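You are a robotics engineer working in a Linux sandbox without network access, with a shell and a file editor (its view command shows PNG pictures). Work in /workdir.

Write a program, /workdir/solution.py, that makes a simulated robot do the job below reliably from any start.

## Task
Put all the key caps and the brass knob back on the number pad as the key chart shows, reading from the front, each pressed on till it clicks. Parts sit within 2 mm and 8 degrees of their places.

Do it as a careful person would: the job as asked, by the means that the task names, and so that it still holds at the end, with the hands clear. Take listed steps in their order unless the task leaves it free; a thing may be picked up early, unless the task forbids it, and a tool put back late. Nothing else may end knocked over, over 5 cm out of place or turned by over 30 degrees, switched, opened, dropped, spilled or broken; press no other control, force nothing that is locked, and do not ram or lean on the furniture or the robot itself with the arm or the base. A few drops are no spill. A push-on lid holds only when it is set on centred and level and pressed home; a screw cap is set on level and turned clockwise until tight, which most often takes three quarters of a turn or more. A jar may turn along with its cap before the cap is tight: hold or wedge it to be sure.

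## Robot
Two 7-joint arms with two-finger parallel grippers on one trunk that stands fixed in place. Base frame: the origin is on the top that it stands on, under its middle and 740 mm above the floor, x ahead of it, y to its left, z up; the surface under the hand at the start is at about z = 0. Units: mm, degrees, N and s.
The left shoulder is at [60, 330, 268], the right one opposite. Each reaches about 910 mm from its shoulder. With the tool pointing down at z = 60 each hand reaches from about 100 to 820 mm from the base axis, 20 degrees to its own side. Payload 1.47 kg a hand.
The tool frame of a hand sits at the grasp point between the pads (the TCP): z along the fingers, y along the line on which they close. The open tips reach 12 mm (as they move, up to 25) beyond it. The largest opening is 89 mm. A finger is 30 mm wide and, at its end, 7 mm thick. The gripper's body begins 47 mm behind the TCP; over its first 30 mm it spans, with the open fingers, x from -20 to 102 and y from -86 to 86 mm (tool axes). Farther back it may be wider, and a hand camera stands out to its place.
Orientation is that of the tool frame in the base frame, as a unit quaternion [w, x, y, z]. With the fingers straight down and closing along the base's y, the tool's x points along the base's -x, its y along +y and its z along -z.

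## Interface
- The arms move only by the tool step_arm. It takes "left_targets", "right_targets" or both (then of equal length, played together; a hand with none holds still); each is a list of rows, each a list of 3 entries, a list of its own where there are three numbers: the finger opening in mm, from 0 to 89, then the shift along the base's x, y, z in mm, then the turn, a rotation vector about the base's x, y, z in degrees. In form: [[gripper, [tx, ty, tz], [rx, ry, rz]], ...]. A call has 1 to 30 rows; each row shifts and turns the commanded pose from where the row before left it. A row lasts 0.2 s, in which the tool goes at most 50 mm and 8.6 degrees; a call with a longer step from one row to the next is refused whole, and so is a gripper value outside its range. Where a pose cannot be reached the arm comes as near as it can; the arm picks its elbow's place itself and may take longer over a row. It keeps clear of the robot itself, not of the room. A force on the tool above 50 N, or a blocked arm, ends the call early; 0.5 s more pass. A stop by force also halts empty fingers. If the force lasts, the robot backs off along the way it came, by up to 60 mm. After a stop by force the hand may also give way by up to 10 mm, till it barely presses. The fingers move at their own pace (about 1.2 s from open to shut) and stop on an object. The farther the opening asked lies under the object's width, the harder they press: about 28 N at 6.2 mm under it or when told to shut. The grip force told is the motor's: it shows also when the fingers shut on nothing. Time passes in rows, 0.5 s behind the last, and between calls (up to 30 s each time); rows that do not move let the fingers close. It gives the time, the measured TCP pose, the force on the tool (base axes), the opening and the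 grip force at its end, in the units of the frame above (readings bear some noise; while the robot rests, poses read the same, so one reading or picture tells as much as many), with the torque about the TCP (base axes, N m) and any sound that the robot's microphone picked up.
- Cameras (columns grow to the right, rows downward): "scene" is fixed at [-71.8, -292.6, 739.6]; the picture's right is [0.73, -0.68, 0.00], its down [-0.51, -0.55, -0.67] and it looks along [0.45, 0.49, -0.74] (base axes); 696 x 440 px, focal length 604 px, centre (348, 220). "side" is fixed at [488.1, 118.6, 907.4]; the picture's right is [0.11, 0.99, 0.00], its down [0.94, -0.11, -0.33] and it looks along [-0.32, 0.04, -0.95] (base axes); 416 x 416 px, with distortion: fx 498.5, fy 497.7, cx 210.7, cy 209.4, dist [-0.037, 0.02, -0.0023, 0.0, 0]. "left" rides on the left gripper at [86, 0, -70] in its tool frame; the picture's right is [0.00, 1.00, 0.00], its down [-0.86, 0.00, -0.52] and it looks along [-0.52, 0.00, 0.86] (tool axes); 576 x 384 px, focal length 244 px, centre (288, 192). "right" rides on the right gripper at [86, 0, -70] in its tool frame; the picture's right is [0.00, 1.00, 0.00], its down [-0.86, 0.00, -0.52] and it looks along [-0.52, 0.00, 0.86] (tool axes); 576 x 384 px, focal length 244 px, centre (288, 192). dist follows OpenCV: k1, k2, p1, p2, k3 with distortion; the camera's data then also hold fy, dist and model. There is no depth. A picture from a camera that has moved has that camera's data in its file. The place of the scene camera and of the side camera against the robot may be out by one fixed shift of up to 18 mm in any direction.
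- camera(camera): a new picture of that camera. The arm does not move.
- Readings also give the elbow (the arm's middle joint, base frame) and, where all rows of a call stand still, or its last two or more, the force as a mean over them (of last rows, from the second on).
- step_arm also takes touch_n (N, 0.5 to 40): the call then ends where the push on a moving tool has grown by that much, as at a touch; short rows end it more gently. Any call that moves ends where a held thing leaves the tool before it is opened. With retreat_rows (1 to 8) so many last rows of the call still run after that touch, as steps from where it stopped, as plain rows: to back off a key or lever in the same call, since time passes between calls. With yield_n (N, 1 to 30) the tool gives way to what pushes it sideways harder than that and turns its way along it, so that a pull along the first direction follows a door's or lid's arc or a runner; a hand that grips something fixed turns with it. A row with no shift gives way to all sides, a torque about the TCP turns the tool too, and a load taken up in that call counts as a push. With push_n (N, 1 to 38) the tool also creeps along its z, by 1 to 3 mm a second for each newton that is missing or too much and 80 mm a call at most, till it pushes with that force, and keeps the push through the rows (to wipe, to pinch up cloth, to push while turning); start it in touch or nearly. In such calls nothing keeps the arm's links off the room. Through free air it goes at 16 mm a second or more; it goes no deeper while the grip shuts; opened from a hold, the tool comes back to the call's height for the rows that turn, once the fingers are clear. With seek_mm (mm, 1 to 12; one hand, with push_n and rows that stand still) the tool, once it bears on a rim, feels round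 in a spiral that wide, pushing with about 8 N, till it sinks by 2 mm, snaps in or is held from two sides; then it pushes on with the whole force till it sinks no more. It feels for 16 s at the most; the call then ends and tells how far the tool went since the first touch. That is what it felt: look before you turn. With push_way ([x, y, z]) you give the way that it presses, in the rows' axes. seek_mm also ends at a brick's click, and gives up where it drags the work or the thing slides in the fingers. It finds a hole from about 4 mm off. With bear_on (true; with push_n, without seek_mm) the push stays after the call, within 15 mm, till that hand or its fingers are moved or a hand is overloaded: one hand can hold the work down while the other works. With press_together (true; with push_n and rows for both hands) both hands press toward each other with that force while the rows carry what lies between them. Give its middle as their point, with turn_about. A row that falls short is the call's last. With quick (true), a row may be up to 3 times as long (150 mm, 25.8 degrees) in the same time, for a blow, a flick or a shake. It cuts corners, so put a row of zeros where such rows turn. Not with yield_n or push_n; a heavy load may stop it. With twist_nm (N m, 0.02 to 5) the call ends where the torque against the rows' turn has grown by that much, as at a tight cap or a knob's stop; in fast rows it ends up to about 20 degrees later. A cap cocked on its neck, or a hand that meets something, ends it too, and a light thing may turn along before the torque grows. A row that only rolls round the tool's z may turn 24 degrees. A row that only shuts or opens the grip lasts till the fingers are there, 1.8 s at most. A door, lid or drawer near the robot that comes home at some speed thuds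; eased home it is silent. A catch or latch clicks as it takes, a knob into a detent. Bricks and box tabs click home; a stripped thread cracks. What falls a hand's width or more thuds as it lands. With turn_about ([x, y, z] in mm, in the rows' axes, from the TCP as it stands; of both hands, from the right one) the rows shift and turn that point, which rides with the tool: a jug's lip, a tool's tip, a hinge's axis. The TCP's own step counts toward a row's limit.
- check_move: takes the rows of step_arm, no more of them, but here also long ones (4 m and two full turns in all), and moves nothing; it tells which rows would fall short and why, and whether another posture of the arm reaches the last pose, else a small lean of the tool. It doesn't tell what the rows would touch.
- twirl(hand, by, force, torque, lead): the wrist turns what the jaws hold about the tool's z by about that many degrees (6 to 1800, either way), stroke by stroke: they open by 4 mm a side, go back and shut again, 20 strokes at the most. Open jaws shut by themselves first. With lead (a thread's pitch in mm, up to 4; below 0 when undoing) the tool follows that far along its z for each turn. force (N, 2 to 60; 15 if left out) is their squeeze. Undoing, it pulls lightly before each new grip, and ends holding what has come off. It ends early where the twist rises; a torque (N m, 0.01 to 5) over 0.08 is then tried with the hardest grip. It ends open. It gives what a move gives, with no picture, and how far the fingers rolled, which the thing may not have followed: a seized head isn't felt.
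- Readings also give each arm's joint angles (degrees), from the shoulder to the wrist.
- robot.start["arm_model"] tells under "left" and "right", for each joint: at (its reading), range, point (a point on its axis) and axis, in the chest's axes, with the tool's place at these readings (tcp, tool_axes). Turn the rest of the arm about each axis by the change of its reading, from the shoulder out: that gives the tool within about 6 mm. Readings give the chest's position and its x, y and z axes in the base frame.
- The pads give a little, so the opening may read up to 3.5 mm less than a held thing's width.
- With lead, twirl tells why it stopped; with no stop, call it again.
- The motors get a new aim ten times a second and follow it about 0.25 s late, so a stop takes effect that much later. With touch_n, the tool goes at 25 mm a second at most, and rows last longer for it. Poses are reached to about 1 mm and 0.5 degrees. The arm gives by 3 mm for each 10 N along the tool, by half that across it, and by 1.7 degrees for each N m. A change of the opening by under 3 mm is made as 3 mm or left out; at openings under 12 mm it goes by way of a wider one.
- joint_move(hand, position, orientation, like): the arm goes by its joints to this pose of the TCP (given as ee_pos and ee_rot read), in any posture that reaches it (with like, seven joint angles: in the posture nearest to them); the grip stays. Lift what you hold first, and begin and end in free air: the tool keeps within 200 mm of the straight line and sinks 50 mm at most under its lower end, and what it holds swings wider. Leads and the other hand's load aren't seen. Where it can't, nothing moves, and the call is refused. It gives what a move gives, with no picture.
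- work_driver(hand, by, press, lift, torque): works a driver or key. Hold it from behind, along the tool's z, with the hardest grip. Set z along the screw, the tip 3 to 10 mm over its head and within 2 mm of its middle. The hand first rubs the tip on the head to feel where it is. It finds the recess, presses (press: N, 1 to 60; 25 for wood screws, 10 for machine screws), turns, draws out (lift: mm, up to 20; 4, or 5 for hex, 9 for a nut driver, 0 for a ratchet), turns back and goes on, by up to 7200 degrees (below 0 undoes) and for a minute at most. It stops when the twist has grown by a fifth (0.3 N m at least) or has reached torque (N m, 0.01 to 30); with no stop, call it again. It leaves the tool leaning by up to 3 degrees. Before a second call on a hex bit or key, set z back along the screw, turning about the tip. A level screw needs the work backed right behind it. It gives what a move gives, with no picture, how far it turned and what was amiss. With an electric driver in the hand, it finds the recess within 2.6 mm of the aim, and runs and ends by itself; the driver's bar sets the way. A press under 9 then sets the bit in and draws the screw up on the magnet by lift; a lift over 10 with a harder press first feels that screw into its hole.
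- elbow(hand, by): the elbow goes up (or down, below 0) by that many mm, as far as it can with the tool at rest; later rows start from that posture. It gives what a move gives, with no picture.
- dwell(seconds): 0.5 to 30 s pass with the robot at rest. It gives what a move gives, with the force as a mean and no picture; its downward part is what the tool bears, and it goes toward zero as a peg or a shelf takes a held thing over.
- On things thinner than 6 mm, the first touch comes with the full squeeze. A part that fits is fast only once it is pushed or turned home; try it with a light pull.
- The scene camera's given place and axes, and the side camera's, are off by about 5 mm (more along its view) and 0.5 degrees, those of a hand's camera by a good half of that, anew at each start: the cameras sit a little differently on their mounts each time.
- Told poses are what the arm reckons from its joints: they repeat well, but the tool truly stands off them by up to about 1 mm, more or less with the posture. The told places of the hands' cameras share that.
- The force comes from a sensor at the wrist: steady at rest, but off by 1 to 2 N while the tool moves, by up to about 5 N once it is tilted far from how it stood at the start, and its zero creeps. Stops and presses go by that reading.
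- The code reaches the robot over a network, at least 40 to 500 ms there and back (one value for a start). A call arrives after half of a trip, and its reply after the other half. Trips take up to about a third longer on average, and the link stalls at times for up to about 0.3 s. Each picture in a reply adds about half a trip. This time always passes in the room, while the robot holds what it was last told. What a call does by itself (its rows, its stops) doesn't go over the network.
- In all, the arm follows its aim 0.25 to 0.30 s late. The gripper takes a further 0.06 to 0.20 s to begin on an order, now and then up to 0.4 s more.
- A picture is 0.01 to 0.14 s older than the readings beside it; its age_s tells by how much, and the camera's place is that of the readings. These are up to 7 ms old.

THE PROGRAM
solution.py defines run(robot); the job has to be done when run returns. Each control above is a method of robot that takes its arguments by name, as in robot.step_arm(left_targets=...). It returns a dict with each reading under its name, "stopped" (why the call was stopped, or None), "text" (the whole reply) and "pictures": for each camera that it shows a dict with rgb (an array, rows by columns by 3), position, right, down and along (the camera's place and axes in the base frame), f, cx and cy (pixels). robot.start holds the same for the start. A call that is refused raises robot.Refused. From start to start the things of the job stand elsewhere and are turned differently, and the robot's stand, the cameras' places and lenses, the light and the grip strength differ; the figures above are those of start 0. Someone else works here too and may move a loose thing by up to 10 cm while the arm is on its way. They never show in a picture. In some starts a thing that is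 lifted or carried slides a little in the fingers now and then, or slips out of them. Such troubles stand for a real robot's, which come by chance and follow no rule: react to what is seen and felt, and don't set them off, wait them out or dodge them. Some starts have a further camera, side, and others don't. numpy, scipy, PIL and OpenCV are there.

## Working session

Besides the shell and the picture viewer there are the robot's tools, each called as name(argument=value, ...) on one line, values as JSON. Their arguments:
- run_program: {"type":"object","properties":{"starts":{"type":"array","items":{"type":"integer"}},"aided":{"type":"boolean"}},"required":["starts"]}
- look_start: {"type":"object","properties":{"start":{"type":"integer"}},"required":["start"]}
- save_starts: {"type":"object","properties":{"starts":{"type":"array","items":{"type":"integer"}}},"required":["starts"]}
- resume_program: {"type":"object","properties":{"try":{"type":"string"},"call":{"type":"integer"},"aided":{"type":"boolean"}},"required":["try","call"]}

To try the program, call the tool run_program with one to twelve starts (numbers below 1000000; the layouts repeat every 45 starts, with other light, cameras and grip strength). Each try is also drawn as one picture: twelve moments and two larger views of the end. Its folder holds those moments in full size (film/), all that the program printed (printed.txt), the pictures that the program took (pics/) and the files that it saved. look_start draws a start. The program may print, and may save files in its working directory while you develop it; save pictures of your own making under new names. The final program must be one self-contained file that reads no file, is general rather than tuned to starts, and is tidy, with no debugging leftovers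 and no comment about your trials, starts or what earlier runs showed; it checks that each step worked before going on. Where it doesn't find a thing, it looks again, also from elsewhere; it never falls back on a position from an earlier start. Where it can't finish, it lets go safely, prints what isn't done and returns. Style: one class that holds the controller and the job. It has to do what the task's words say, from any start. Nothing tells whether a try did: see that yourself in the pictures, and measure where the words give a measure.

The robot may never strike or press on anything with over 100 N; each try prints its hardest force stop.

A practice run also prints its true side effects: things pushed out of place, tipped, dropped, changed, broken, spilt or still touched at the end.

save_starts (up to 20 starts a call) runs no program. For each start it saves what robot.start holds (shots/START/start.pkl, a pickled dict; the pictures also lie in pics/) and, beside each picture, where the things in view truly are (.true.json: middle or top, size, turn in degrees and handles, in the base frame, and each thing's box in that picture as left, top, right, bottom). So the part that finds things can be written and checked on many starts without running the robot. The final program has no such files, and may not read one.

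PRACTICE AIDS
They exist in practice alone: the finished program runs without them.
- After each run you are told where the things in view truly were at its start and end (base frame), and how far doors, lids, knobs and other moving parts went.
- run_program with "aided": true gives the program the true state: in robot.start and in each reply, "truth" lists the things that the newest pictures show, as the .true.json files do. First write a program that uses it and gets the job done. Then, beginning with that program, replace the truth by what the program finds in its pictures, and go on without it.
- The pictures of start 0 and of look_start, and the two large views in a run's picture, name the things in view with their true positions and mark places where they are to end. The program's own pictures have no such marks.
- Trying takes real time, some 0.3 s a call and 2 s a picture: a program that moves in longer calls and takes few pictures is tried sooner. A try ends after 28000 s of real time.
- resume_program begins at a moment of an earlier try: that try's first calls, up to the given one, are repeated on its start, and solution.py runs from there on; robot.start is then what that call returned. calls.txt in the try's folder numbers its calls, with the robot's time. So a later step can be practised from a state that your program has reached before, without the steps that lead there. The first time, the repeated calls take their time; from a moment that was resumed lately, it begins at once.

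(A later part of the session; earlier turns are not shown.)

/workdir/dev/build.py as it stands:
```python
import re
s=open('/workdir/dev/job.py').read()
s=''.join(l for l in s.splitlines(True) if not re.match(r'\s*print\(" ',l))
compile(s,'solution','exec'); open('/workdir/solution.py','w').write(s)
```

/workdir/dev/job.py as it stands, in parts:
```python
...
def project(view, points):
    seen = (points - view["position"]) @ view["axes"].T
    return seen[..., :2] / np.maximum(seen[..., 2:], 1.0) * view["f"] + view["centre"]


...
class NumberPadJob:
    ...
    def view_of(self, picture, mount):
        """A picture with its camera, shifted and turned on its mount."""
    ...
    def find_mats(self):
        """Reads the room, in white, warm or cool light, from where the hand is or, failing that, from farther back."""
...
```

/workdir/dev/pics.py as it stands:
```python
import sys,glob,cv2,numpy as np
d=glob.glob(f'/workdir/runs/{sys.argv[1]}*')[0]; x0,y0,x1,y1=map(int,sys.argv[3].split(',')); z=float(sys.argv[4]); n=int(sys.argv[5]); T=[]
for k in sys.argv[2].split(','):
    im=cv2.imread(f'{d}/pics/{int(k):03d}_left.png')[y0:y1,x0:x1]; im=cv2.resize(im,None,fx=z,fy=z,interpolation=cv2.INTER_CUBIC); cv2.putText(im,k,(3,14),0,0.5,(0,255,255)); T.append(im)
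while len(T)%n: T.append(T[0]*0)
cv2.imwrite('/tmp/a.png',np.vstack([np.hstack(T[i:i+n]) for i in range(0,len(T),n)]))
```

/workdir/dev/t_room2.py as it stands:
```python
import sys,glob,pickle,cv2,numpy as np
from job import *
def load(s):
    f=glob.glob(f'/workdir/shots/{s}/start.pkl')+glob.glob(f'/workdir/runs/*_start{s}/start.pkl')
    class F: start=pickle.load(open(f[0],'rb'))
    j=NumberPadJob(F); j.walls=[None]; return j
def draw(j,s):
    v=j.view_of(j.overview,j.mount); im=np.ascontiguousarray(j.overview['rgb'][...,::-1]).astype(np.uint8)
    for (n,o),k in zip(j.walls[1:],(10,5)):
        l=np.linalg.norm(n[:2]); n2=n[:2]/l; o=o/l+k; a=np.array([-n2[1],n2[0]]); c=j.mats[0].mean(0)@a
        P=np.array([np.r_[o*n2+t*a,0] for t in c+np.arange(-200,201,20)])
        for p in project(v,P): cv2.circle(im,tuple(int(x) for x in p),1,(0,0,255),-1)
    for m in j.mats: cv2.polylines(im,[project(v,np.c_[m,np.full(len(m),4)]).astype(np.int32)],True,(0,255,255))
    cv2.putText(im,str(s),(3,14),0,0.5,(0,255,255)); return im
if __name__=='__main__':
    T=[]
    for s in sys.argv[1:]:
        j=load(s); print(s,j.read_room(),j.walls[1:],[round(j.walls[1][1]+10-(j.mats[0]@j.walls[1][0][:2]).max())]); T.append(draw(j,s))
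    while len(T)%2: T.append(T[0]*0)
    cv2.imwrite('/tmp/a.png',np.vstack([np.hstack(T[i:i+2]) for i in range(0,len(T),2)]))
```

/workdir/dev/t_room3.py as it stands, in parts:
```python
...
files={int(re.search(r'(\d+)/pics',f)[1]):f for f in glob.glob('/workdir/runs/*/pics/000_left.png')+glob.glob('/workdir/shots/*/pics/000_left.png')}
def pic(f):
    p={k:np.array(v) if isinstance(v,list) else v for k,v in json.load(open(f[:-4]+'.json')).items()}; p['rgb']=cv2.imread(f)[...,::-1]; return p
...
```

```bash
cd /workdir/dev && cat > t_ext.py <<'E'
from t_room3 import *
j=NumberPadJob(F); A=[]
for s,f in sorted(files.items()):
    j.overview=pic(f); j.walls=[None]
    if j.overview['position'][2]<230: continue
    j.find_mats(); v=j.view_of(j.overview,j.mount); g=v['grey']; m=np.zeros(g.shape,np.uint8)
    for o in j.mats: cv2.fillPoly(m,[project(v,np.c_[o,np.full(len(o),4)]).astype(np.int32)],1)
    hp=g-cv2.GaussianBlur(g,(0,0),1.5); b=cv2.GaussianBlur(g,(0,0),2)
    gr=lambda x:np.hypot(cv2.Sobel(x,-1,1,0),cv2.Sobel(x,-1,0,1))
    A.append((s,j.tint[0]/j.tint[2],j.tint[1],np.median(g[m>0]),np.median(np.abs(hp)/(b+5))*100,np.percentile(gr(g),99.7)/np.percentile(gr(b),99.7)))
A=np.array(A)
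for k,n in enumerate('warm green bright noise sharp'.split(),1):
    o=np.argsort(A[:,k]); print(n,[f'{int(A[i,0])}:{A[i,k]:.2f}' for i in o[:6]],np.median(A[:,k]).round(2),[f'{int(A[i,0])}:{A[i,k]:.2f}' for i in o[-6:]])
E
python t_ext.py
```

```text
warm ['42:0.87', '147:0.87', '1041:0.87', '5024:0.88', '57:0.88', '1001:0.88'] 1.01 ['5073:1.17', '5018:1.18', '4:1.21', '93:1.22', '1019:1.28', '5072:1.37']
green ['5072:0.97', '4:0.98', '1026:0.99', '98:0.99', '5037:0.99', '5073:0.99'] 1.01 ['1002:1.03', '5052:1.03', '1034:1.03', '5090:1.03', '130:1.04', '5022:1.04']
bright ['32:63.02', '18:63.65', '31:64.31', '5020:64.69', '72:65.44', '5097:65.70'] 85.84 ['5046:113.42', '42:116.40', '5082:116.59', '1006:121.16', '1041:122.77', '88:128.62']
noise ['1018:0.40', '1006:0.40', '70:0.44', '33:0.46', '5019:0.47', '156:0.49'] 0.87 ['37:1.78', '87:1.81', '139:1.81', '51:1.82', '5021:1.99', '1026:2.00']
sharp ['5029:1.84', '19:1.90', '5061:1.91', '5012:1.91', '1037:1.92', '5065:1.93'] 2.68 ['110:3.64', '5041:3.70', '5062:3.71', '40:3.72', '13:3.73', '1039:3.77']
```

```bash
cd /workdir && diff dev/job_v10.py dev/job.py; python dev/lint.py && python dev/build.py && cp solution.py dev/solution_v11.py && wc -l solution.py && awk 'length>120' solution.py | wc -l && ls runs | tail -2
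```

```text
554c554
<         """The nearest long straight edge on the desk beyond the points: its normal and its offset."""
---
>         """The nearest long straight edge on the desk beyond the points, other than a mat's: its normal and offset."""
555a556,557
>         rims = [project(view, np.c_[mat, np.full(len(mat), MAT_TOP)]).astype(np.int32) for mat in self.mats]
>         cv2.polylines(image, rims, True, (np.nan,) * 3, 6)
578,581c580,586
<         mats = sorted(self.mat_outlines(view), key=lambda outline: -outline[:, 1].mean())
<         if len(mats) < 2:
<             return False
<         self.mats = mats[:2]
---
>         for _ in range(3):
>             mats = sorted(self.mat_outlines(view), key=lambda outline: -outline[:, 1].mean())
>             if len(mats) < 2:
>                 return False
>             self.mats = mats[:2]
>             self.read_tint(view)
>             view = self.view_of(self.overview, self.mount)
590c595
<         """Reads the room from where the hand starts or, failing that, from farther back."""
---
>         """Reads the room, in white, warm or cool light, from where the hand is or, failing that, from farther back."""
592,593c597,600
<             if self.read_room():
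<                 return
---
>             for warmth in (0, 0.1, -0.07):
>                 self.tint = np.float32([1 + warmth, 1, 1 - warmth])
>                 if self.read_room():
>                     return
undefined attrs set() unused {'run'}
undefined set() unused {'run', 'PITCH'}
lines 1568 long [1008, 1116, 1262]
1555 solution.py
0
040_start1046
040_start1047
```

run_program(starts=[1036,5072,5004,5024,5018,5022,5020,5082,5021,5029,5062,5061])

```text
start 1036: the program ran to its end; ended at 993 s after 684 calls; force stops 0; side effects: none; picture: runs/047_start1036/film.png
truly, at the start (base frame, mm): brass knob middle [227.0, 149.0, 12.0], turned 94.0 degrees; lock key cap middle [284.0, 574.0, 10.0], turned -106.0 degrees; divide key cap middle [289.0, 200.0, 10.0], turned -92.0 degrees; times key cap middle [341.0, 523.0, 10.0], turned -82.0 degrees; minus key cap middle [355.0, 205.0, 10.0], turned -81.0 degrees; seven key cap middle [293.0, 154.0, 10.0], turned -176.0 degrees; eight key cap middle [359.0, 159.0, 10.0], turned 4.0 degrees; nine key cap middle [335.0, 569.0, 10.0], turned 8.0 degrees; plus key cap middle [204.0, 549.0, 10.0], turned -82.0 degrees; four key cap middle [211.0, 504.0, 10.0], turned -76.0 degrees; five key cap middle [224.0, 195.0, 10.0], turned -76.0 degrees; six key cap middle [276.0, 513.0, 10.0], turned -70.0 degrees; one key cap middle [286.0, 246.0, 10.0], turned -78.0 degrees; two key cap middle [348.0, 477.0, 10.0], turned -90.0 degrees; three key cap middle [345.0, 268.0, 10.0], turned 3.0 degrees; enter key cap middle [220.0, 241.0, 10.0], turned -86.0 degrees
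truly, at the end (base frame, mm): brass knob middle [334.0, 322.0, 30.0], turned -81.0 degrees; lock key cap middle [303.0, 377.0, 31.0], turned -85.0 degrees; divide key cap middle [304.0, 358.0, 31.0], turned -86.0 degrees; times key cap middle [306.0, 339.0, 31.0], turned -85.0 degrees; minus key cap middle [307.0, 320.0, 31.0], turned -86.0 degrees; seven key cap middle [284.0, 375.0, 31.0], turned -86.0 degrees; eight key cap middle [285.0, 356.0, 31.0], turned -86.0 degrees; nine key cap middle [287.0, 337.0, 31.0], turned -87.0 degrees; plus key cap middle [279.0, 317.0, 31.0], turned -86.0 degrees; four key cap middle [265.0, 374.0, 32.0], turned -85.0 degrees; five key cap middle [266.0, 355.0, 31.0], turned -85.0 degrees; six key cap middle [268.0, 336.0, 31.0], turned -86.0 degrees; one key cap middle [246.0, 372.0, 31.0], turned -86.0 degrees; two key cap middle [247.0, 353.0, 31.0], turned -86.0 degrees; three key cap middle [249.0, 334.0, 31.0], turned -86.0 degrees; enter key cap middle [241.0, 314.0, 31.0], turned -85.0 degrees
All the key caps and the knob are on the pad, and each has clicked.

start 5072: the program ran to its end; ended at 1531 s after 1007 calls; force stops 0; side effects: none; picture: runs/047_start5072/film.png
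truly, at the start (base frame, mm): brass knob middle [238.0, -67.0, 12.0], turned 84.0 degrees; lock key cap middle [345.0, 357.0, 10.0], turned -28.0 degrees; divide key cap middle [308.0, -28.0, 10.0], turned -102.0 degrees; times key cap middle [374.0, 287.0, 10.0], turned -108.0 degrees; minus key cap middle [374.0, -35.0, 10.0], turned -91.0 degrees; seven key cap middle [303.0, -74.0, 10.0], turned 174.0 degrees; eight key cap middle [369.0, -81.0, 10.0], turned -6.0 degrees; nine key cap middle [388.0, 331.0, 10.0], turned -18.0 degrees; plus key cap middle [262.0, 371.0, 10.0], turned -108.0 degrees; four key cap middle [248.0, 327.0, 10.0], turned -102.0 degrees; five key cap middle [242.0, -22.0, 10.0], turned -86.0 degrees; six key cap middle [311.0, 307.0, 10.0], turned -96.0 degrees; one key cap middle [313.0, 18.0, 10.0], turned -88.0 degrees; two key cap middle [373.0, 229.0, 10.0], turned 162.0 degrees; three key cap middle [378.0, 11.0, 10.0], turned -108.0 degrees; enter key cap middle [247.0, 24.0, 10.0], turned -96.0 degrees
truly, at the end (base frame, mm): brass knob middle [373.0, 83.0, 30.0], turned 169.0 degrees; lock key cap middle [352.0, 143.0, 31.0], turned -96.0 degrees; divide key cap middle [350.0, 124.0, 31.0], turned -95.0 degrees; times key cap middle [348.0, 105.0, 31.0], turned -95.0 degrees; minus key cap middle [346.0, 86.0, 31.0], turned -95.0 degrees; seven key cap middle [333.0, 145.0, 31.0], turned -94.0 degrees; eight key cap middle [331.0, 126.0, 31.0], turned -97.0 degrees; nine key cap middle [329.0, 107.0, 31.0], turned -97.0 degrees; plus key cap middle [318.0, 89.0, 31.0], turned -95.0 degrees; four key cap middle [314.0, 147.0, 31.0], turned -96.0 degrees; five key cap middle [312.0, 128.0, 31.0], turned -96.0 degrees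; six key cap middle [310.0, 109.0, 31.0], turned -95.0 degrees; one key cap middle [295.0, 149.0, 31.0], turned -97.0 degrees; two key cap middle [293.0, 130.0, 31.0], turned -96.0 degrees; three key cap middle [292.0, 111.0, 31.0], turned -94.0 degrees; enter key cap middle [280.0, 93.0, 31.0], turned -96.0 degrees
divide: it did not stay on its stem
seven: nothing was felt below the fingers
All the key caps and the knob are on the pad, and each has clicked.

start 5004: the program ran to its end; ended at 1221 s after 664 calls; force stops 0; side effects: none; picture: runs/047_start5004/film.png
truly, at the start (base frame, mm): brass knob middle [243.0, 298.0, 12.0], turned 96.0 degrees; lock key cap middle [170.0, 694.0, 10.0], turned -79.0 degrees; divide key cap middle [304.0, 350.0, 10.0], turned -90.0 degrees; times key cap middle [248.0, 675.0, 10.0], turned -69.0 degrees; minus key cap middle [370.0, 357.0, 10.0], turned -79.0 degrees; seven key cap middle [308.0, 304.0, 10.0], turned -174.0 degrees; eight key cap middle [374.0, 311.0, 10.0], turned 6.0 degrees; nine key cap middle [216.0, 702.0, 10.0], turned 128.0 degrees; plus key cap middle [98.0, 654.0, 10.0], turned 99.0 degrees; four key cap middle [125.0, 627.0, 10.0], turned -63.0 degrees; five key cap middle [238.0, 344.0, 10.0], turned -74.0 degrees; six key cap middle [187.0, 651.0, 10.0], turned -57.0 degrees; one key cap middle [299.0, 396.0, 10.0], turned -76.0 degrees; two key cap middle [248.0, 637.0, 10.0], turned -120.0 degrees; three key cap middle [345.0, 414.0, 10.0], turned 107.0 degrees; enter key cap middle [224.0, 392.0, 10.0], turned -28.0 degrees
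truly, at the end (base frame, mm): brass knob middle [353.0, 474.0, 30.0], turned 159.0 degrees; lock key cap middle [322.0, 529.0, 32.0], turned -86.0 degrees; divide key cap middle [324.0, 510.0, 31.0], turned -85.0 degrees; times key cap middle [325.0, 491.0, 31.0], turned -86.0 degrees; minus key cap middle [327.0, 472.0, 31.0], turned -87.0 degrees; seven key cap middle [303.0, 528.0, 31.0], turned -88.0 degrees; eight key cap middle [305.0, 509.0, 32.0], turned -81.0 degrees; nine key cap middle [306.0, 490.0, 31.0], turned -88.0 degrees; plus key cap middle [298.0, 470.0, 31.0], turned -87.0 degrees; four key cap middle [284.0, 526.0, 31.0], turned -85.0 degrees; five key cap middle [286.0, 507.0, 31.0], turned -85.0 degrees; six key cap middle [287.0, 488.0, 31.0], turned -87.0 degrees; one key cap middle [265.0, 525.0, 31.0], turned -86.0 degrees; two key cap middle [267.0, 506.0, 31.0], turned -85.0 degrees; three key cap middle [268.0, 487.0, 31.0], turned -85.0 degrees; enter key cap middle [260.0, 467.0, 31.0], turned -86.0 degrees
All the key caps and the knob are on the pad, and each has clicked.

start 5024: the program ran to its end; ended at 1290 s after 813 calls; force stops 0; side effects: none; picture: runs/047_start5024/film.png
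truly, at the start (base frame, mm): brass knob middle [269.0, -58.0, 12.0], turned 84.0 degrees; lock key cap middle [290.0, 341.0, 10.0], turned -106.0 degrees; divide key cap middle [340.0, -19.0, 10.0], turned -102.0 degrees; times key cap middle [351.0, 288.0, 10.0], turned -96.0 degrees; minus key cap middle [405.0, -25.0, 10.0], turned -91.0 degrees; seven key cap middle [335.0, -65.0, 10.0], turned 174.0 degrees; eight key cap middle [401.0, -71.0, 10.0], turned -6.0 degrees; nine key cap middle [359.0, 348.0, 10.0], turned 98.0 degrees; plus key cap middle [224.0, 348.0, 10.0], turned -96.0 degrees; four key cap middle [235.0, 311.0, 10.0], turned -2.0 degrees; five key cap middle [274.0, -13.0, 10.0], turned -86.0 degrees; six key cap middle [285.0, 295.0, 10.0], turned -84.0 degrees; one key cap middle [335.0, 44.0, 10.0], turned -94.0 degrees; two key cap middle [345.0, 242.0, 10.0], turned -104.0 degrees; three key cap middle [410.0, 20.0, 10.0], turned -108.0 degrees; enter key cap middle [278.0, 33.0, 10.0], turned -96.0 degrees
truly, at the end (base frame, mm): brass knob middle [404.0, 94.0, 30.0], turned 140.0 degrees; lock key cap middle [383.0, 153.0, 31.0], turned -96.0 degrees; divide key cap middle [381.0, 134.0, 31.0], turned -95.0 degrees; times key cap middle [379.0, 115.0, 31.0], turned -96.0 degrees; minus key cap middle [378.0, 96.0, 31.0], turned -95.0 degrees; seven key cap middle [364.0, 155.0, 31.0], turned -94.0 degrees; eight key cap middle [362.0, 136.0, 31.0], turned -95.0 degrees; nine key cap middle [360.0, 117.0, 31.0], turned -96.0 degrees; plus key cap middle [349.0, 99.0, 31.0], turned -95.0 degrees; four key cap middle [345.0, 157.0, 32.0], turned -95.0 degrees; five key cap middle [343.0, 138.0, 31.0], turned -95.0 degrees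; six key cap middle [341.0, 119.0, 31.0], turned -95.0 degrees; one key cap middle [326.0, 158.0, 31.0], turned -95.0 degrees; two key cap middle [324.0, 139.0, 31.0], turned -95.0 degrees; three key cap middle [322.0, 120.0, 31.0], turned -96.0 degrees; enter key cap middle [311.0, 102.0, 31.0], turned -95.0 degrees
four: nothing was felt below the fingers
All the key caps and the knob are on the pad, and each has clicked.

start 5018: the program ran to its end; ended at 1609 s after 1044 calls; force stops 0; side effects: none; picture: runs/047_start5018/film.png
truly, at the start (base frame, mm): brass knob middle [242.0, -39.0, 12.0], turned 86.0 degrees; lock key cap middle [338.0, 380.0, 10.0], turned -127.0 degrees; divide key cap middle [311.0, 3.0, 10.0], turned -100.0 degrees; times key cap middle [376.0, 308.0, 10.0], turned -117.0 degrees; minus key cap middle [377.0, -1.0, 10.0], turned -89.0 degrees; seven key cap middle [308.0, -43.0, 10.0], turned 176.0 degrees; eight key cap middle [383.0, -36.0, 10.0], turned 48.0 degrees; nine key cap middle [397.0, 349.0, 10.0], turned -27.0 degrees; plus key cap middle [279.0, 410.0, 10.0], turned -117.0 degrees; four key cap middle [258.0, 369.0, 10.0], turned -111.0 degrees; five key cap middle [245.0, 7.0, 10.0], turned -84.0 degrees; six key cap middle [317.0, 339.0, 10.0], turned -105.0 degrees; one key cap middle [314.0, 49.0, 10.0], turned -86.0 degrees; two key cap middle [365.0, 244.0, 10.0], turned 165.0 degrees; three key cap middle [380.0, 45.0, 10.0], turned -106.0 degrees; enter key cap middle [248.0, 53.0, 10.0], turned -94.0 degrees
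truly, at the end (base frame, mm): brass knob middle [396.0, 115.0, 30.0], turned 52.0 degrees; lock key cap middle [373.0, 174.0, 31.0], turned -94.0 degrees; divide key cap middle [371.0, 155.0, 31.0], turned -96.0 degrees; times key cap middle [370.0, 136.0, 31.0], turned -93.0 degrees; minus key cap middle [369.0, 117.0, 31.0], turned -94.0 degrees; seven key cap middle [354.0, 176.0, 31.0], turned -95.0 degrees; eight key cap middle [352.0, 157.0, 31.0], turned -94.0 degrees; nine key cap middle [351.0, 138.0, 31.0], turned -91.0 degrees; plus key cap middle [340.0, 119.0, 31.0], turned -94.0 degrees; four key cap middle [335.0, 177.0, 31.0], turned -94.0 degrees; five key cap middle [333.0, 158.0, 31.0], turned -94.0 degrees; six key cap middle [332.0, 139.0, 31.0], turned -95.0 degrees; one key cap middle [316.0, 178.0, 31.0], turned -92.0 degrees; two key cap middle [314.0, 159.0, 31.0], turned -94.0 degrees; three key cap middle [313.0, 140.0, 31.0], turned -95.0 degrees; enter key cap middle [302.0, 122.0, 31.0], turned -91.0 degrees
lock: stopped in row 3 (left hand): the held thing left the tool; the commanded pose is now the measured one
lock: stopped (left hand): the held thing left the tool; the commanded pose is now the measured one
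minus: nothing was felt below the fingers
enter: stopped (left hand): the held thing left the tool; the commanded pose is now the measured one
All the key caps and the knob are on the pad, and each has clicked.

start 5022: the program ran to its end; ended at 940 s after 727 calls; force stops 0; side effects: none; picture: runs/047_start5022/film.png
truly, at the start (base frame, mm): brass knob middle [227.0, 65.0, 12.0], turned 94.0 degrees; lock key cap middle [297.0, 495.0, 10.0], turned -97.0 degrees; divide key cap middle [290.0, 116.0, 10.0], turned -92.0 degrees; times key cap middle [365.0, 453.0, 10.0], turned -87.0 degrees; minus key cap middle [355.0, 121.0, 10.0], turned -81.0 degrees; seven key cap middle [293.0, 70.0, 10.0], turned -176.0 degrees; eight key cap middle [359.0, 75.0, 10.0], turned 4.0 degrees; nine key cap middle [363.0, 499.0, 10.0], turned 3.0 degrees; plus key cap middle [231.0, 492.0, 10.0], turned -87.0 degrees; four key cap middle [233.0, 446.0, 10.0], turned -81.0 degrees; five key cap middle [224.0, 111.0, 10.0], turned -76.0 degrees; six key cap middle [299.0, 449.0, 10.0], turned -75.0 degrees; one key cap middle [286.0, 162.0, 10.0], turned -78.0 degrees; two key cap middle [368.0, 407.0, 10.0], turned -95.0 degrees; three key cap middle [352.0, 167.0, 10.0], turned -98.0 degrees; enter key cap middle [220.0, 157.0, 10.0], turned -86.0 degrees
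truly, at the end (base frame, mm): brass knob middle [334.0, 238.0, 30.0], turned 128.0 degrees; lock key cap middle [302.0, 293.0, 31.0], turned -86.0 degrees; divide key cap middle [304.0, 274.0, 31.0], turned -87.0 degrees; times key cap middle [305.0, 255.0, 31.0], turned -86.0 degrees; minus key cap middle [307.0, 236.0, 31.0], turned -82.0 degrees; seven key cap middle [283.0, 292.0, 31.0], turned -86.0 degrees; eight key cap middle [285.0, 273.0, 31.0], turned -86.0 degrees; nine key cap middle [286.0, 254.0, 31.0], turned -86.0 degrees; plus key cap middle [278.0, 234.0, 31.0], turned -86.0 degrees; four key cap middle [264.0, 290.0, 31.0], turned -86.0 degrees; five key cap middle [266.0, 271.0, 31.0], turned -85.0 degrees; six key cap middle [267.0, 252.0, 31.0], turned -87.0 degrees; one key cap middle [245.0, 289.0, 31.0], turned -86.0 degrees; two key cap middle [247.0, 270.0, 31.0], turned -87.0 degrees; three key cap middle [248.0, 251.0, 31.0], turned -85.0 degrees; enter key cap middle [240.0, 231.0, 31.0], turned -87.0 degrees
times: nothing was felt below the fingers
All the key caps and the knob are on the pad, and each has clicked.

start 5020: the program ran to its end; ended at 1030 s after 749 calls; force stops 1, the hardest at 50 N; side effects: none; picture: runs/047_start5020/film.png
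truly, at the start (base frame, mm): brass knob middle [233.0, 305.0, 12.0], turned 92.0 degrees; lock key cap middle [181.0, 698.0, 10.0], turned 45.0 degrees; divide key cap middle [297.0, 354.0, 10.0], turned -94.0 degrees; times key cap middle [250.0, 645.0, 10.0], turned -86.0 degrees; minus key cap middle [363.0, 356.0, 10.0], turned -83.0 degrees; seven key cap middle [299.0, 308.0, 10.0], turned -178.0 degrees; eight key cap middle [375.0, 296.0, 10.0], turned -155.0 degrees; nine key cap middle [246.0, 691.0, 10.0], turned 4.0 degrees; plus key cap middle [115.0, 682.0, 10.0], turned -86.0 degrees; four key cap middle [118.0, 636.0, 10.0], turned -80.0 degrees; five key cap middle [231.0, 351.0, 10.0], turned -78.0 degrees; six key cap middle [184.0, 641.0, 10.0], turned -74.0 degrees; one key cap middle [295.0, 400.0, 10.0], turned -80.0 degrees; two key cap middle [253.0, 599.0, 10.0], turned -94.0 degrees; three key cap middle [361.0, 402.0, 10.0], turned -100.0 degrees; enter key cap middle [229.0, 397.0, 10.0], turned -88.0 degrees
truly, at the end (base frame, mm): brass knob middle [346.0, 474.0, 30.0], turned -85.0 degrees; lock key cap middle [316.0, 530.0, 31.0], turned -87.0 degrees; divide key cap middle [317.0, 511.0, 31.0], turned -87.0 degrees; times key cap middle [318.0, 492.0, 31.0], turned -87.0 degrees; minus key cap middle [319.0, 473.0, 31.0], turned -87.0 degrees; seven key cap middle [297.0, 530.0, 31.0], turned -87.0 degrees; eight key cap middle [298.0, 511.0, 31.0], turned -87.0 degrees; nine key cap middle [299.0, 492.0, 31.0], turned -88.0 degrees; plus key cap middle [290.0, 472.0, 31.0], turned -88.0 degrees; four key cap middle [278.0, 529.0, 31.0], turned -88.0 degrees; five key cap middle [279.0, 510.0, 31.0], turned -88.0 degrees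; six key cap middle [280.0, 491.0, 31.0], turned -87.0 degrees; one key cap middle [259.0, 528.0, 31.0], turned -86.0 degrees; two key cap middle [260.0, 509.0, 31.0], turned -87.0 degrees; three key cap middle [261.0, 490.0, 31.0], turned -87.0 degrees; enter key cap middle [252.0, 470.0, 31.0], turned -87.0 degrees
lock: nothing was felt below the fingers
nine: stopped in row 3 (left hand): the force on the tool passed its limit at 50 N (the readings are from after the stop); the commanded pose is now the measured one
All the key caps and the knob are on the pad, and each has clicked.

start 5082: the program ran to its end; ended at 1512 s after 1008 calls; force stops 0; side effects: none; picture: runs/047_start5082/film.png
truly, at the start (base frame, mm): brass knob middle [260.0, 78.0, 12.0], turned 92.0 degrees; lock key cap middle [237.0, 486.0, 10.0], turned -78.0 degrees; divide key cap middle [324.0, 127.0, 10.0], turned -94.0 degrees; times key cap middle [316.0, 468.0, 10.0], turned -68.0 degrees; minus key cap middle [390.0, 130.0, 10.0], turned -83.0 degrees; seven key cap middle [326.0, 81.0, 10.0], turned -178.0 degrees; eight key cap middle [392.0, 84.0, 10.0], turned 2.0 degrees; nine key cap middle [298.0, 511.0, 10.0], turned 22.0 degrees; plus key cap middle [176.0, 461.0, 10.0], turned -68.0 degrees; four key cap middle [193.0, 419.0, 10.0], turned -62.0 degrees; five key cap middle [245.0, 118.0, 10.0], turned 16.0 degrees; six key cap middle [255.0, 444.0, 10.0], turned -56.0 degrees; one key cap middle [316.0, 162.0, 10.0], turned 82.0 degrees; two key cap middle [333.0, 426.0, 10.0], turned -76.0 degrees; three key cap middle [388.0, 176.0, 10.0], turned -100.0 degrees; enter key cap middle [256.0, 170.0, 10.0], turned -88.0 degrees
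truly, at the end (base frame, mm): brass knob middle [372.0, 248.0, 30.0], turned 151.0 degrees; lock key cap middle [343.0, 303.0, 31.0], turned -88.0 degrees; divide key cap middle [343.0, 284.0, 31.0], turned -88.0 degrees; times key cap middle [344.0, 265.0, 31.0], turned -88.0 degrees; minus key cap middle [345.0, 246.0, 31.0], turned -88.0 degrees; seven key cap middle [324.0, 303.0, 31.0], turned -89.0 degrees; eight key cap middle [324.0, 284.0, 31.0], turned -87.0 degrees; nine key cap middle [325.0, 265.0, 31.0], turned -87.0 degrees; plus key cap middle [317.0, 245.0, 31.0], turned -88.0 degrees; four key cap middle [305.0, 302.0, 31.0], turned -88.0 degrees; five key cap middle [305.0, 283.0, 31.0], turned -88.0 degrees; six key cap middle [306.0, 264.0, 31.0], turned -87.0 degrees; one key cap middle [286.0, 301.0, 31.0], turned -88.0 degrees; two key cap middle [286.0, 282.0, 31.0], turned -89.0 degrees; three key cap middle [287.0, 263.0, 31.0], turned -87.0 degrees; enter key cap middle [278.0, 244.0, 31.0], turned -87.0 degrees
minus: stopped in row 3 (left hand): the held thing left the tool; the commanded pose is now the measured one
eight: stopped (left hand): the held thing left the tool; the commanded pose is now the measured one
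knob: stopped (left hand): the held thing left the tool; the commanded pose is now the measured one
knob: it is no longer where it was seen
All the key caps and the knob are on the pad, and each has clicked.

start 5021: the program ran to its end; ended at 1039 s after 711 calls; force stops 0; side effects: none; picture: runs/047_start5021/film.png
truly, at the start (base frame, mm): brass knob middle [256.0, -67.0, 12.0], turned 86.0 degrees; lock key cap middle [329.0, 333.0, 10.0], turned -113.0 degrees; divide key cap middle [325.0, -26.0, 10.0], turned -100.0 degrees; times key cap middle [383.0, 274.0, 10.0], turned -103.0 degrees; minus key cap middle [391.0, -31.0, 10.0], turned -89.0 degrees; seven key cap middle [331.0, -87.0, 10.0], turned -107.0 degrees; eight key cap middle [388.0, -77.0, 10.0], turned -4.0 degrees; nine key cap middle [393.0, 318.0, 10.0], turned -13.0 degrees; plus key cap middle [284.0, 358.0, 10.0], turned 51.0 degrees; four key cap middle [254.0, 304.0, 10.0], turned -97.0 degrees; five key cap middle [259.0, -21.0, 10.0], turned -84.0 degrees; six key cap middle [318.0, 289.0, 10.0], turned -91.0 degrees; one key cap middle [329.0, 20.0, 10.0], turned -86.0 degrees; two key cap middle [372.0, 229.0, 10.0], turned -111.0 degrees; three key cap middle [376.0, 24.0, 10.0], turned 139.0 degrees; enter key cap middle [263.0, 25.0, 10.0], turned -94.0 degrees
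truly, at the end (base frame, mm): brass knob middle [387.0, 87.0, 30.0], turned 171.0 degrees; lock key cap middle [365.0, 146.0, 31.0], turned -95.0 degrees; divide key cap middle [363.0, 127.0, 31.0], turned -95.0 degrees; times key cap middle [362.0, 108.0, 31.0], turned -96.0 degrees; minus key cap middle [360.0, 89.0, 31.0], turned -95.0 degrees; seven key cap middle [346.0, 147.0, 31.0], turned -94.0 degrees; eight key cap middle [344.0, 128.0, 31.0], turned -94.0 degrees; nine key cap middle [343.0, 109.0, 31.0], turned -95.0 degrees; plus key cap middle [332.0, 91.0, 31.0], turned -92.0 degrees; four key cap middle [327.0, 149.0, 31.0], turned -95.0 degrees; five key cap middle [325.0, 130.0, 31.0], turned -95.0 degrees; six key cap middle [324.0, 111.0, 31.0], turned -95.0 degrees; one key cap middle [308.0, 150.0, 31.0], turned -94.0 degrees; two key cap middle [306.0, 131.0, 31.0], turned -94.0 degrees; three key cap middle [305.0, 112.0, 31.0], turned -92.0 degrees; enter key cap middle [294.0, 94.0, 31.0], turned -94.0 degrees
All the key caps and the knob are on the pad, and each has clicked.

start 5029: the program ran to its end; ended at 1063 s after 762 calls; force stops 0; side effects: none; picture: runs/047_start5029/film.png
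truly, at the start (base frame, mm): brass knob middle [250.0, -7.0, 12.0], turned 107.0 degrees; lock key cap middle [329.0, 403.0, 10.0], turned -110.0 degrees; divide key cap middle [332.0, 45.0, 10.0], turned -96.0 degrees; times key cap middle [386.0, 346.0, 10.0], turned -100.0 degrees; minus key cap middle [398.0, 45.0, 10.0], turned -85.0 degrees; seven key cap middle [332.0, -1.0, 10.0], turned -180.0 degrees; eight key cap middle [398.0, -1.0, 10.0], turned 0.0 degrees; nine key cap middle [375.0, 397.0, 10.0], turned -17.0 degrees; plus key cap middle [264.0, 415.0, 10.0], turned -100.0 degrees; four key cap middle [256.0, 369.0, 10.0], turned -94.0 degrees; five key cap middle [266.0, 45.0, 10.0], turned -80.0 degrees; six key cap middle [321.0, 358.0, 10.0], turned -88.0 degrees; one key cap middle [332.0, 91.0, 10.0], turned -82.0 degrees; two key cap middle [361.0, 307.0, 10.0], turned 15.0 degrees; three key cap middle [378.0, 91.0, 10.0], turned 113.0 degrees; enter key cap middle [266.0, 91.0, 10.0], turned -90.0 degrees
truly, at the end (base frame, mm): brass knob middle [387.0, 165.0, 30.0], turned 167.0 degrees; lock key cap middle [360.0, 222.0, 31.0], turned -90.0 degrees; divide key cap middle [360.0, 203.0, 31.0], turned -90.0 degrees; times key cap middle [360.0, 184.0, 31.0], turned -91.0 degrees; minus key cap middle [360.0, 165.0, 31.0], turned -91.0 degrees; seven key cap middle [341.0, 222.0, 31.0], turned -89.0 degrees; eight key cap middle [341.0, 203.0, 31.0], turned -89.0 degrees; nine key cap middle [341.0, 184.0, 31.0], turned -90.0 degrees; plus key cap middle [332.0, 165.0, 31.0], turned -90.0 degrees; four key cap middle [322.0, 222.0, 31.0], turned -90.0 degrees; five key cap middle [322.0, 203.0, 31.0], turned -90.0 degrees; six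 key cap middle [322.0, 184.0, 31.0], turned -90.0 degrees; one key cap middle [303.0, 222.0, 31.0], turned -90.0 degrees; two key cap middle [303.0, 203.0, 31.0], turned -90.0 degrees; three key cap middle [303.0, 184.0, 31.0], turned -87.0 degrees; enter key cap middle [294.0, 165.0, 31.0], turned -89.0 degrees
divide: nothing was felt below the fingers
All the key caps and the knob are on the pad, and each has clicked.

start 5062: the program ran to its end; ended at 1106 s after 800 calls; force stops 0; side effects: none; picture: runs/047_start5062/film.png
truly, at the start (base frame, mm): brass knob middle [224.0, 60.0, 12.0], turned 91.0 degrees; lock key cap middle [280.0, 482.0, 10.0], turned -173.0 degrees; divide key cap middle [289.0, 108.0, 10.0], turned -95.0 degrees; times key cap middle [330.0, 427.0, 10.0], turned -90.0 degrees; minus key cap middle [355.0, 110.0, 10.0], turned -84.0 degrees; seven key cap middle [290.0, 62.0, 10.0], turned -179.0 degrees; eight key cap middle [356.0, 64.0, 10.0], turned 1.0 degrees; nine key cap middle [339.0, 489.0, 10.0], turned 178.0 degrees; plus key cap middle [185.0, 482.0, 10.0], turned -144.0 degrees; four key cap middle [198.0, 426.0, 10.0], turned -84.0 degrees; five key cap middle [223.0, 106.0, 10.0], turned -79.0 degrees; six key cap middle [266.0, 445.0, 10.0], turned -52.0 degrees; one key cap middle [288.0, 154.0, 10.0], turned -81.0 degrees; two key cap middle [330.0, 381.0, 10.0], turned -98.0 degrees; three key cap middle [354.0, 156.0, 10.0], turned -101.0 degrees; enter key cap middle [222.0, 152.0, 10.0], turned -89.0 degrees
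truly, at the end (base frame, mm): brass knob middle [352.0, 230.0, 30.0], turned 124.0 degrees; lock key cap middle [322.0, 286.0, 31.0], turned -87.0 degrees; divide key cap middle [323.0, 267.0, 31.0], turned -87.0 degrees; times key cap middle [324.0, 248.0, 31.0], turned -90.0 degrees; minus key cap middle [325.0, 229.0, 31.0], turned -88.0 degrees; seven key cap middle [303.0, 285.0, 31.0], turned -87.0 degrees; eight key cap middle [304.0, 266.0, 31.0], turned -88.0 degrees; nine key cap middle [305.0, 247.0, 31.0], turned -86.0 degrees; plus key cap middle [296.0, 228.0, 31.0], turned -87.0 degrees; four key cap middle [284.0, 285.0, 31.0], turned -87.0 degrees; five key cap middle [285.0, 266.0, 31.0], turned -88.0 degrees; six key cap middle [286.0, 247.0, 31.0], turned -87.0 degrees; one key cap middle [265.0, 284.0, 31.0], turned -88.0 degrees; two key cap middle [266.0, 265.0, 31.0], turned -87.0 degrees; three key cap middle [267.0, 246.0, 31.0], turned -85.0 degrees; enter key cap middle [258.0, 226.0, 31.0], turned -88.0 degrees
All the key caps and the knob are on the pad, and each has clicked.

start 5061: the program ran to its end; ended at 978 s after 702 calls; force stops 0; side effects: none; picture: runs/047_start5061/film.png
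truly, at the start (base frame, mm): brass knob middle [279.0, -14.0, 12.0], turned 87.0 degrees; lock key cap middle [363.0, 403.0, 10.0], turned -102.0 degrees; divide key cap middle [347.0, 29.0, 10.0], turned -99.0 degrees; times key cap middle [427.0, 354.0, 10.0], turned -92.0 degrees; minus key cap middle [413.0, 26.0, 10.0], turned -88.0 degrees; seven key cap middle [334.0, -11.0, 10.0], turned -103.0 degrees; eight key cap middle [411.0, -20.0, 10.0], turned -3.0 degrees; nine key cap middle [429.0, 400.0, 10.0], turned -2.0 degrees; plus key cap middle [316.0, 398.0, 10.0], turned -85.0 degrees; four key cap middle [295.0, 360.0, 10.0], turned -86.0 degrees; five key cap middle [281.0, 32.0, 10.0], turned -83.0 degrees; six key cap middle [361.0, 357.0, 10.0], turned -80.0 degrees; one key cap middle [349.0, 75.0, 10.0], turned -85.0 degrees; two key cap middle [425.0, 308.0, 10.0], turned -100.0 degrees; three key cap middle [415.0, 72.0, 10.0], turned -105.0 degrees; enter key cap middle [283.0, 78.0, 10.0], turned -93.0 degrees
truly, at the end (base frame, mm): brass knob middle [394.0, 144.0, 30.0], turned 95.0 degrees; lock key cap middle [370.0, 202.0, 31.0], turned -92.0 degrees; divide key cap middle [369.0, 183.0, 31.0], turned -92.0 degrees; times key cap middle [368.0, 164.0, 31.0], turned -92.0 degrees; minus key cap middle [367.0, 145.0, 31.0], turned -92.0 degrees; seven key cap middle [351.0, 203.0, 31.0], turned -93.0 degrees; eight key cap middle [350.0, 184.0, 31.0], turned -93.0 degrees; nine key cap middle [349.0, 165.0, 31.0], turned -93.0 degrees; plus key cap middle [339.0, 146.0, 31.0], turned -92.0 degrees; four key cap middle [332.0, 204.0, 31.0], turned -92.0 degrees; five key cap middle [331.0, 185.0, 31.0], turned -93.0 degrees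; six key cap middle [330.0, 166.0, 31.0], turned -92.0 degrees; one key cap middle [313.0, 205.0, 31.0], turned -92.0 degrees; two key cap middle [312.0, 186.0, 31.0], turned -92.0 degrees; three key cap middle [311.0, 167.0, 31.0], turned -92.0 degrees; enter key cap middle [301.0, 148.0, 31.0], turned -92.0 degrees
knob: stopped (left hand): the held thing left the tool; the commanded pose is now the measured one
All the key caps and the knob are on the pad, and each has clicked.
```

```bash
cd /workdir && cmp solution.py dev/solution_v11.py && cat > dev/tl.py <<'E'
import glob,json,os,sys
d=glob.glob(f'/workdir/runs/{sys.argv[1]}*')[0]
fs=sorted(glob.glob(d+'/pics/*_left.json'),key=lambda f:int(os.path.basename(f).split('_')[0]))[1:]; k=0; out=''
for l in open(d+'/calls.txt'):
    n,t,_,c=l.split()[:4]; ok=int(sys.argv[2])<=int(n)<=int(sys.argv[3])
    if c=='camera':
        f=fs[k]; k+=1
        if ok: out+=f" [c{n} p{os.path.basename(f).split('_')[0]} {','.join(str(int(round(x/10))) for x in json.load(open(f))['position'])}]"
    elif ok: out+=c[0]
print(out)
E
python dev/tl.py 047_start5020 50 749; python dev/tl.py 047_start5029 50 200; python dev/tl.py 047_start5022 50 220; cd dev; python t_final.py 047
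```

```text
j [c51 p062 28,59,22]s [c53 p065 28,57,14]sssj [c58 p072 12,67,17]jj [c61 p076 23,40,17]jjj [c65 p081 41,37,18]jj [c68 p085 26,68,17]j [c70 p087 6,72,17]jjjj [c75 p093 16,36,17]jjjjjjs [c83 p103 24,64,16]sssjjjjjjjj [c95 p117 13,64,17]jjjjjj [c102 p126 26,71,17]j [c104 p128 23,76,17]jjj [c108 p133 12,75,17]jj [c111 p137 14,65,17]jjjjj [c117 p144 28,61,17]j [c119 p146 29,66,17]jjj [c123 p151 21,73,17]jjs [c127 p155 27,72,16]ssssss [c134 p163 28,72,10]sjjjjs [c141 p171 28,45,15]ssssss [c148 p179 32,47,14]ssssjjjjjjs [c160 p192 30,44,16]ssssss [c167 p200 30,44,10]sjjjjs [c174 p207 28,55,15]sss [c178 p212 31,60,13]sss [c182 p216 31,57,15]ssssjjs [c190 p225 16,64,16]sssssss [c198 p233 16,64,10]sjjjjjs [c206 p242 23,50,15]sss [c210 p246 23,49,13]ssss [c215 p251 23,49,13]ssss [c220 p257 23,49,13]ssss [c225 p262 23,49,13]sss [c229 p266 26,49,15]ssssjs [c236 p274 28,35,16]ssssss [c243 p281 28,35,10]sjjjjjs [c251 p290 23,50,15]sss [c255 p294 23,47,13]sss [c259 p298 26,47,15]ssssjjs [c267 p307 13,55,16]ssssss [c274 p314 13,55,10]sjjjjjjs [c283 p324 28,45,15]ssssss [c290 p331 28,47,15]ssssjjjjjjs [c302 p344 25,27,16]ssssss [c309 p351 25,27,10]sjjjjjjs [c318 p361 28,45,15]ssssss [c325 p368 28,45,15]ssssjs [c332 p376 21,56,16]ssssss [c339 p383 21,56,10]sjjjjjs [c347 p391 28,45,15]sss [c351 p396 28,40,13]sss [c355 p400 28,43,15]ssssjjs [c363 p408 13,51,16]ssssss [c370 p416 13,51,10]sjjjjjs [c378 p424 28,45,15]ssssss [c385 p431 24,46,15]ssssjjjs [c394 p441 10,58,16]ssssss [c401 p448 10,58,10]sjjjjs [c408 p455 28,45,15]ssssss [c415 p463 24,43,15]ssssjjs [c423 p471 21,31,16]ssssss [c430 p478 21,30,10]sjjjjjjjs [c440 p489 28,45,15]sss [c444 p493 30,44,13]sss [c448 p497 30,47,14]ssssjjs [c456 p505 30,26,16]ssssss [c463 p513 30,26,10]sjjjjjjjjs [c474 p524 28,45,15]sss [c478 p528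 30,42,13]ssss [c483 p533 30,42,13]sss [c487 p537 30,45,15]ssssjjs [c495 p546 25,60,16]ssssss [c502 p553 25,61,10]sjjjjjjs [c511 p562 23,50,15]sss [c515 p566 21,49,13]ssjs [c520 p571 25,43,17]jj [c523 p575 36,45,17]jjjjj [c529 p581 28,57,17]j [c531 p583 23,54,17]js [c534 p586 28,49,16]ssssss [c541 p594 28,49,10]sjjs [c546 p599 28,55,15]sss [c550 p603 26,62,13]sss [c554 p607 26,59,15]ssssjjs [c562 p615 17,61,16]ssssss [c569 p623 17,61,10]sjjjjs [c576 p630 23,50,15]sss [c580 p634 17,51,13]sss [c584 p638 20,51,15]ssssjjs [c592 p646 28,42,16]ssssss [c599 p653 28,42,10]sjjjjs [c606 p661 23,50,15]sss [c610 p665 17,49,13]sss [c614 p669 20,49,15]ssssjjs [c622 p677 3,68,16]sssssss [c630 p685 3,68,10]sjjjjjjjjs [c641 p697 23,50,15]sss [c645 p701 20,47,14]ssss [c650 p706 20,47,13]sss [c654 p710 23,47,15]ssssjjjjs [c664 p720 32,40,16]sssssss [c672 p728 32,40,10]sjjjjs [c679 p735 33,50,15]sss [c683 p740 34,47,13]sss [c687 p744 31,47,15]ssssjjs [c695 p752 32,30,16]ssssss [c702 p759 32,30,10]sjjjjjjjs [c712 p769 23,50,15]ssssss [c719 p777 28,47,15]sssssj [c726 p784 22,46,17]jj [c729 p787 32,41,17]jjjjj [c735 p793 33,56,17]j [c737 p795 28,56,17]jss [c741 p799 30,55,15]ssssjj [c748 p807 25,50,17]j
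j [c51 p064 40,9,17]jj [c54 p068 35,41,17]jjj [c58 p073 30,7,17]jjj [c62 p078 25,45,17]jjjjjjjjjs [c73 p092 30,32,16]ssssss [c80 p100 30,32,10]sjjjjjjs [c89 p111 32,14,15]ssssss [c96 p119 36,16,15]ssssjjjjjs [c107 p132 34,13,16]sssjjjjj [c116 p143 33,-3,18]j [c118 p145 38,-2,17]jj [c121 p149 40,9,17]jj [c124 p152 29,11,17]jjjjjs [c131 p160 36,-5,16]ssssss [c138 p168 37,-5,10]sjjjjjjs [c147 p178 32,14,15]sss [c151 p182 36,12,13]sss [c155 p187 36,14,15]ssssjjjjs [c165 p198 40,43,16]ssssss [c172 p206 40,43,10]sjjjjjjs [c181 p215 32,25,15]ssssss [c188 p223 36,24,15]ssssjjs [c196 p231 39,13,16]ssss
sssjj [c55 p068 23,48,17]jjj [c59 p073 36,16,18]jj [c62 p077 22,15,18]jjj [c66 p082 36,48,17]jjjjjjjjs [c76 p094 29,41,16]ssssss [c83 p103 29,41,10]sjjjjjjjjjjjjjs [c99 p121 27,21,15]ssssss [c106 p129 31,23,15]ssssjjs [c114 p138 20,12,16]ssssss [c121 p146 20,12,10]sjjjjjs [c129 p155 22,26,15]sss [c133 p160 22,27,13]sss [c137 p164 24,27,14]ssssjjjjjjjjs [c151 p180 28,45,16]sssjjjjjj [c161 p191 37,38,17]j [c163 p194 42,40,17]jjj [c167 p198 42,51,17]jjj [c171 p203 31,51,17]jjjjjs [c178 p211 35,38,16]ssssss [c185 p218 35,38,10]sjjjjjjjjjjjjjs [c201 p236 27,21,15]ssssss [c208 p243 31,19,15]ssssjjs [c216 p252 27,11,16]ssss
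1036 worst off 0.5 mm worst skew nine -2.3 | zero 0.1 mm 0.2 deg, dot 0.1 mm -0.3 deg scores 0.97 0.91
5004 worst off 0.4 mm worst skew eight 4.9 | zero 0.0 mm 0.1 deg, dot 0.1 mm -0.1 deg scores 0.98 0.92
5018 worst off 0.4 mm worst skew nine 3.0 | zero 0.0 mm -0.7 deg, dot 0.1 mm -0.3 deg scores 0.98 0.97
5020 worst off 0.3 mm worst skew dot 1.7 | zero 0.1 mm 0.0 deg, dot 0.1 mm 1.7 deg scores 0.97 0.90
5021 worst off 0.3 mm worst skew three 2.6 | zero 0.0 mm -0.1 deg, dot 0.1 mm -0.3 deg scores 0.98 0.94
5022 worst off 0.4 mm worst skew minus 3.8 | zero 0.0 mm 0.2 deg, dot 0.1 mm 0.2 deg scores 0.97 0.96
5024 worst off 0.4 mm worst skew five 1.4 | zero 0.1 mm -0.1 deg, dot 0.1 mm 1.2 deg scores 0.96 0.94
5029 worst off 0.4 mm worst skew three 2.8 | zero 0.1 mm 0.0 deg, dot 0.0 mm -1.0 deg scores 0.95 0.95
5061 worst off 0.4 mm worst skew minus 1.3 | zero 0.0 mm -0.5 deg, dot 0.1 mm 0.6 deg scores 0.91 0.94
5062 worst off 0.3 mm worst skew times -2.7 | zero 0.1 mm 0.2 deg, dot 0.1 mm -1.5 deg scores 0.97 0.88
5072 worst off 0.4 mm worst skew seven 1.8 | zero 0.0 mm -0.1 deg, dot 0.1 mm -0.6 deg scores 0.97 0.93
5082 worst off 0.3 mm worst skew two -1.5 | zero 0.0 mm 0.5 deg, dot 0.1 mm 0.7 deg scores 0.99 0.96
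```

```bash
cd /workdir; sed -n 505,520p runs/047_start5020/calls.txt | tr '\n' ';'; python dev/pics.py 047_start5020 546,553,562,566,571,575,581,583 198,100,378,270 1.7 4; cp /tmp/a.png /tmp/b.png; python dev/pics.py 047_start5029 132,149 138,50,438,270 1 2; cp /tmp/a.png /tmp/c.png; python dev/pics.py 047_start5022 180,191 138,50,438,270 1 2; python - <<'E'
import cv2,numpy as np
b=cv2.imread('/tmp/b.png'); r=np.hstack([cv2.imread('/tmp/c.png'),cv2.imread('/tmp/a.png')]); r=cv2.resize(r,(b.shape[1],224))
cv2.imwrite('/tmp/a.png',np.vstack([b,r]))
E
```

```text
505 687.6 s joint_move;506 688.6 s joint_move;507 689.6 s joint_move;508 690.7 s joint_move;509 691.7 s joint_move;510 692.5 s step_arm;511 692.6 s camera;512 693.5 s step_arm;513 694.7 s step_arm;514 697.2 s step_arm;515 697.2 s camera;516 698.5 s step_arm;517 699.7 s step_arm;518 701.4 s joint_move;519 703.0 s step_arm;520 703.1 s camera;
```

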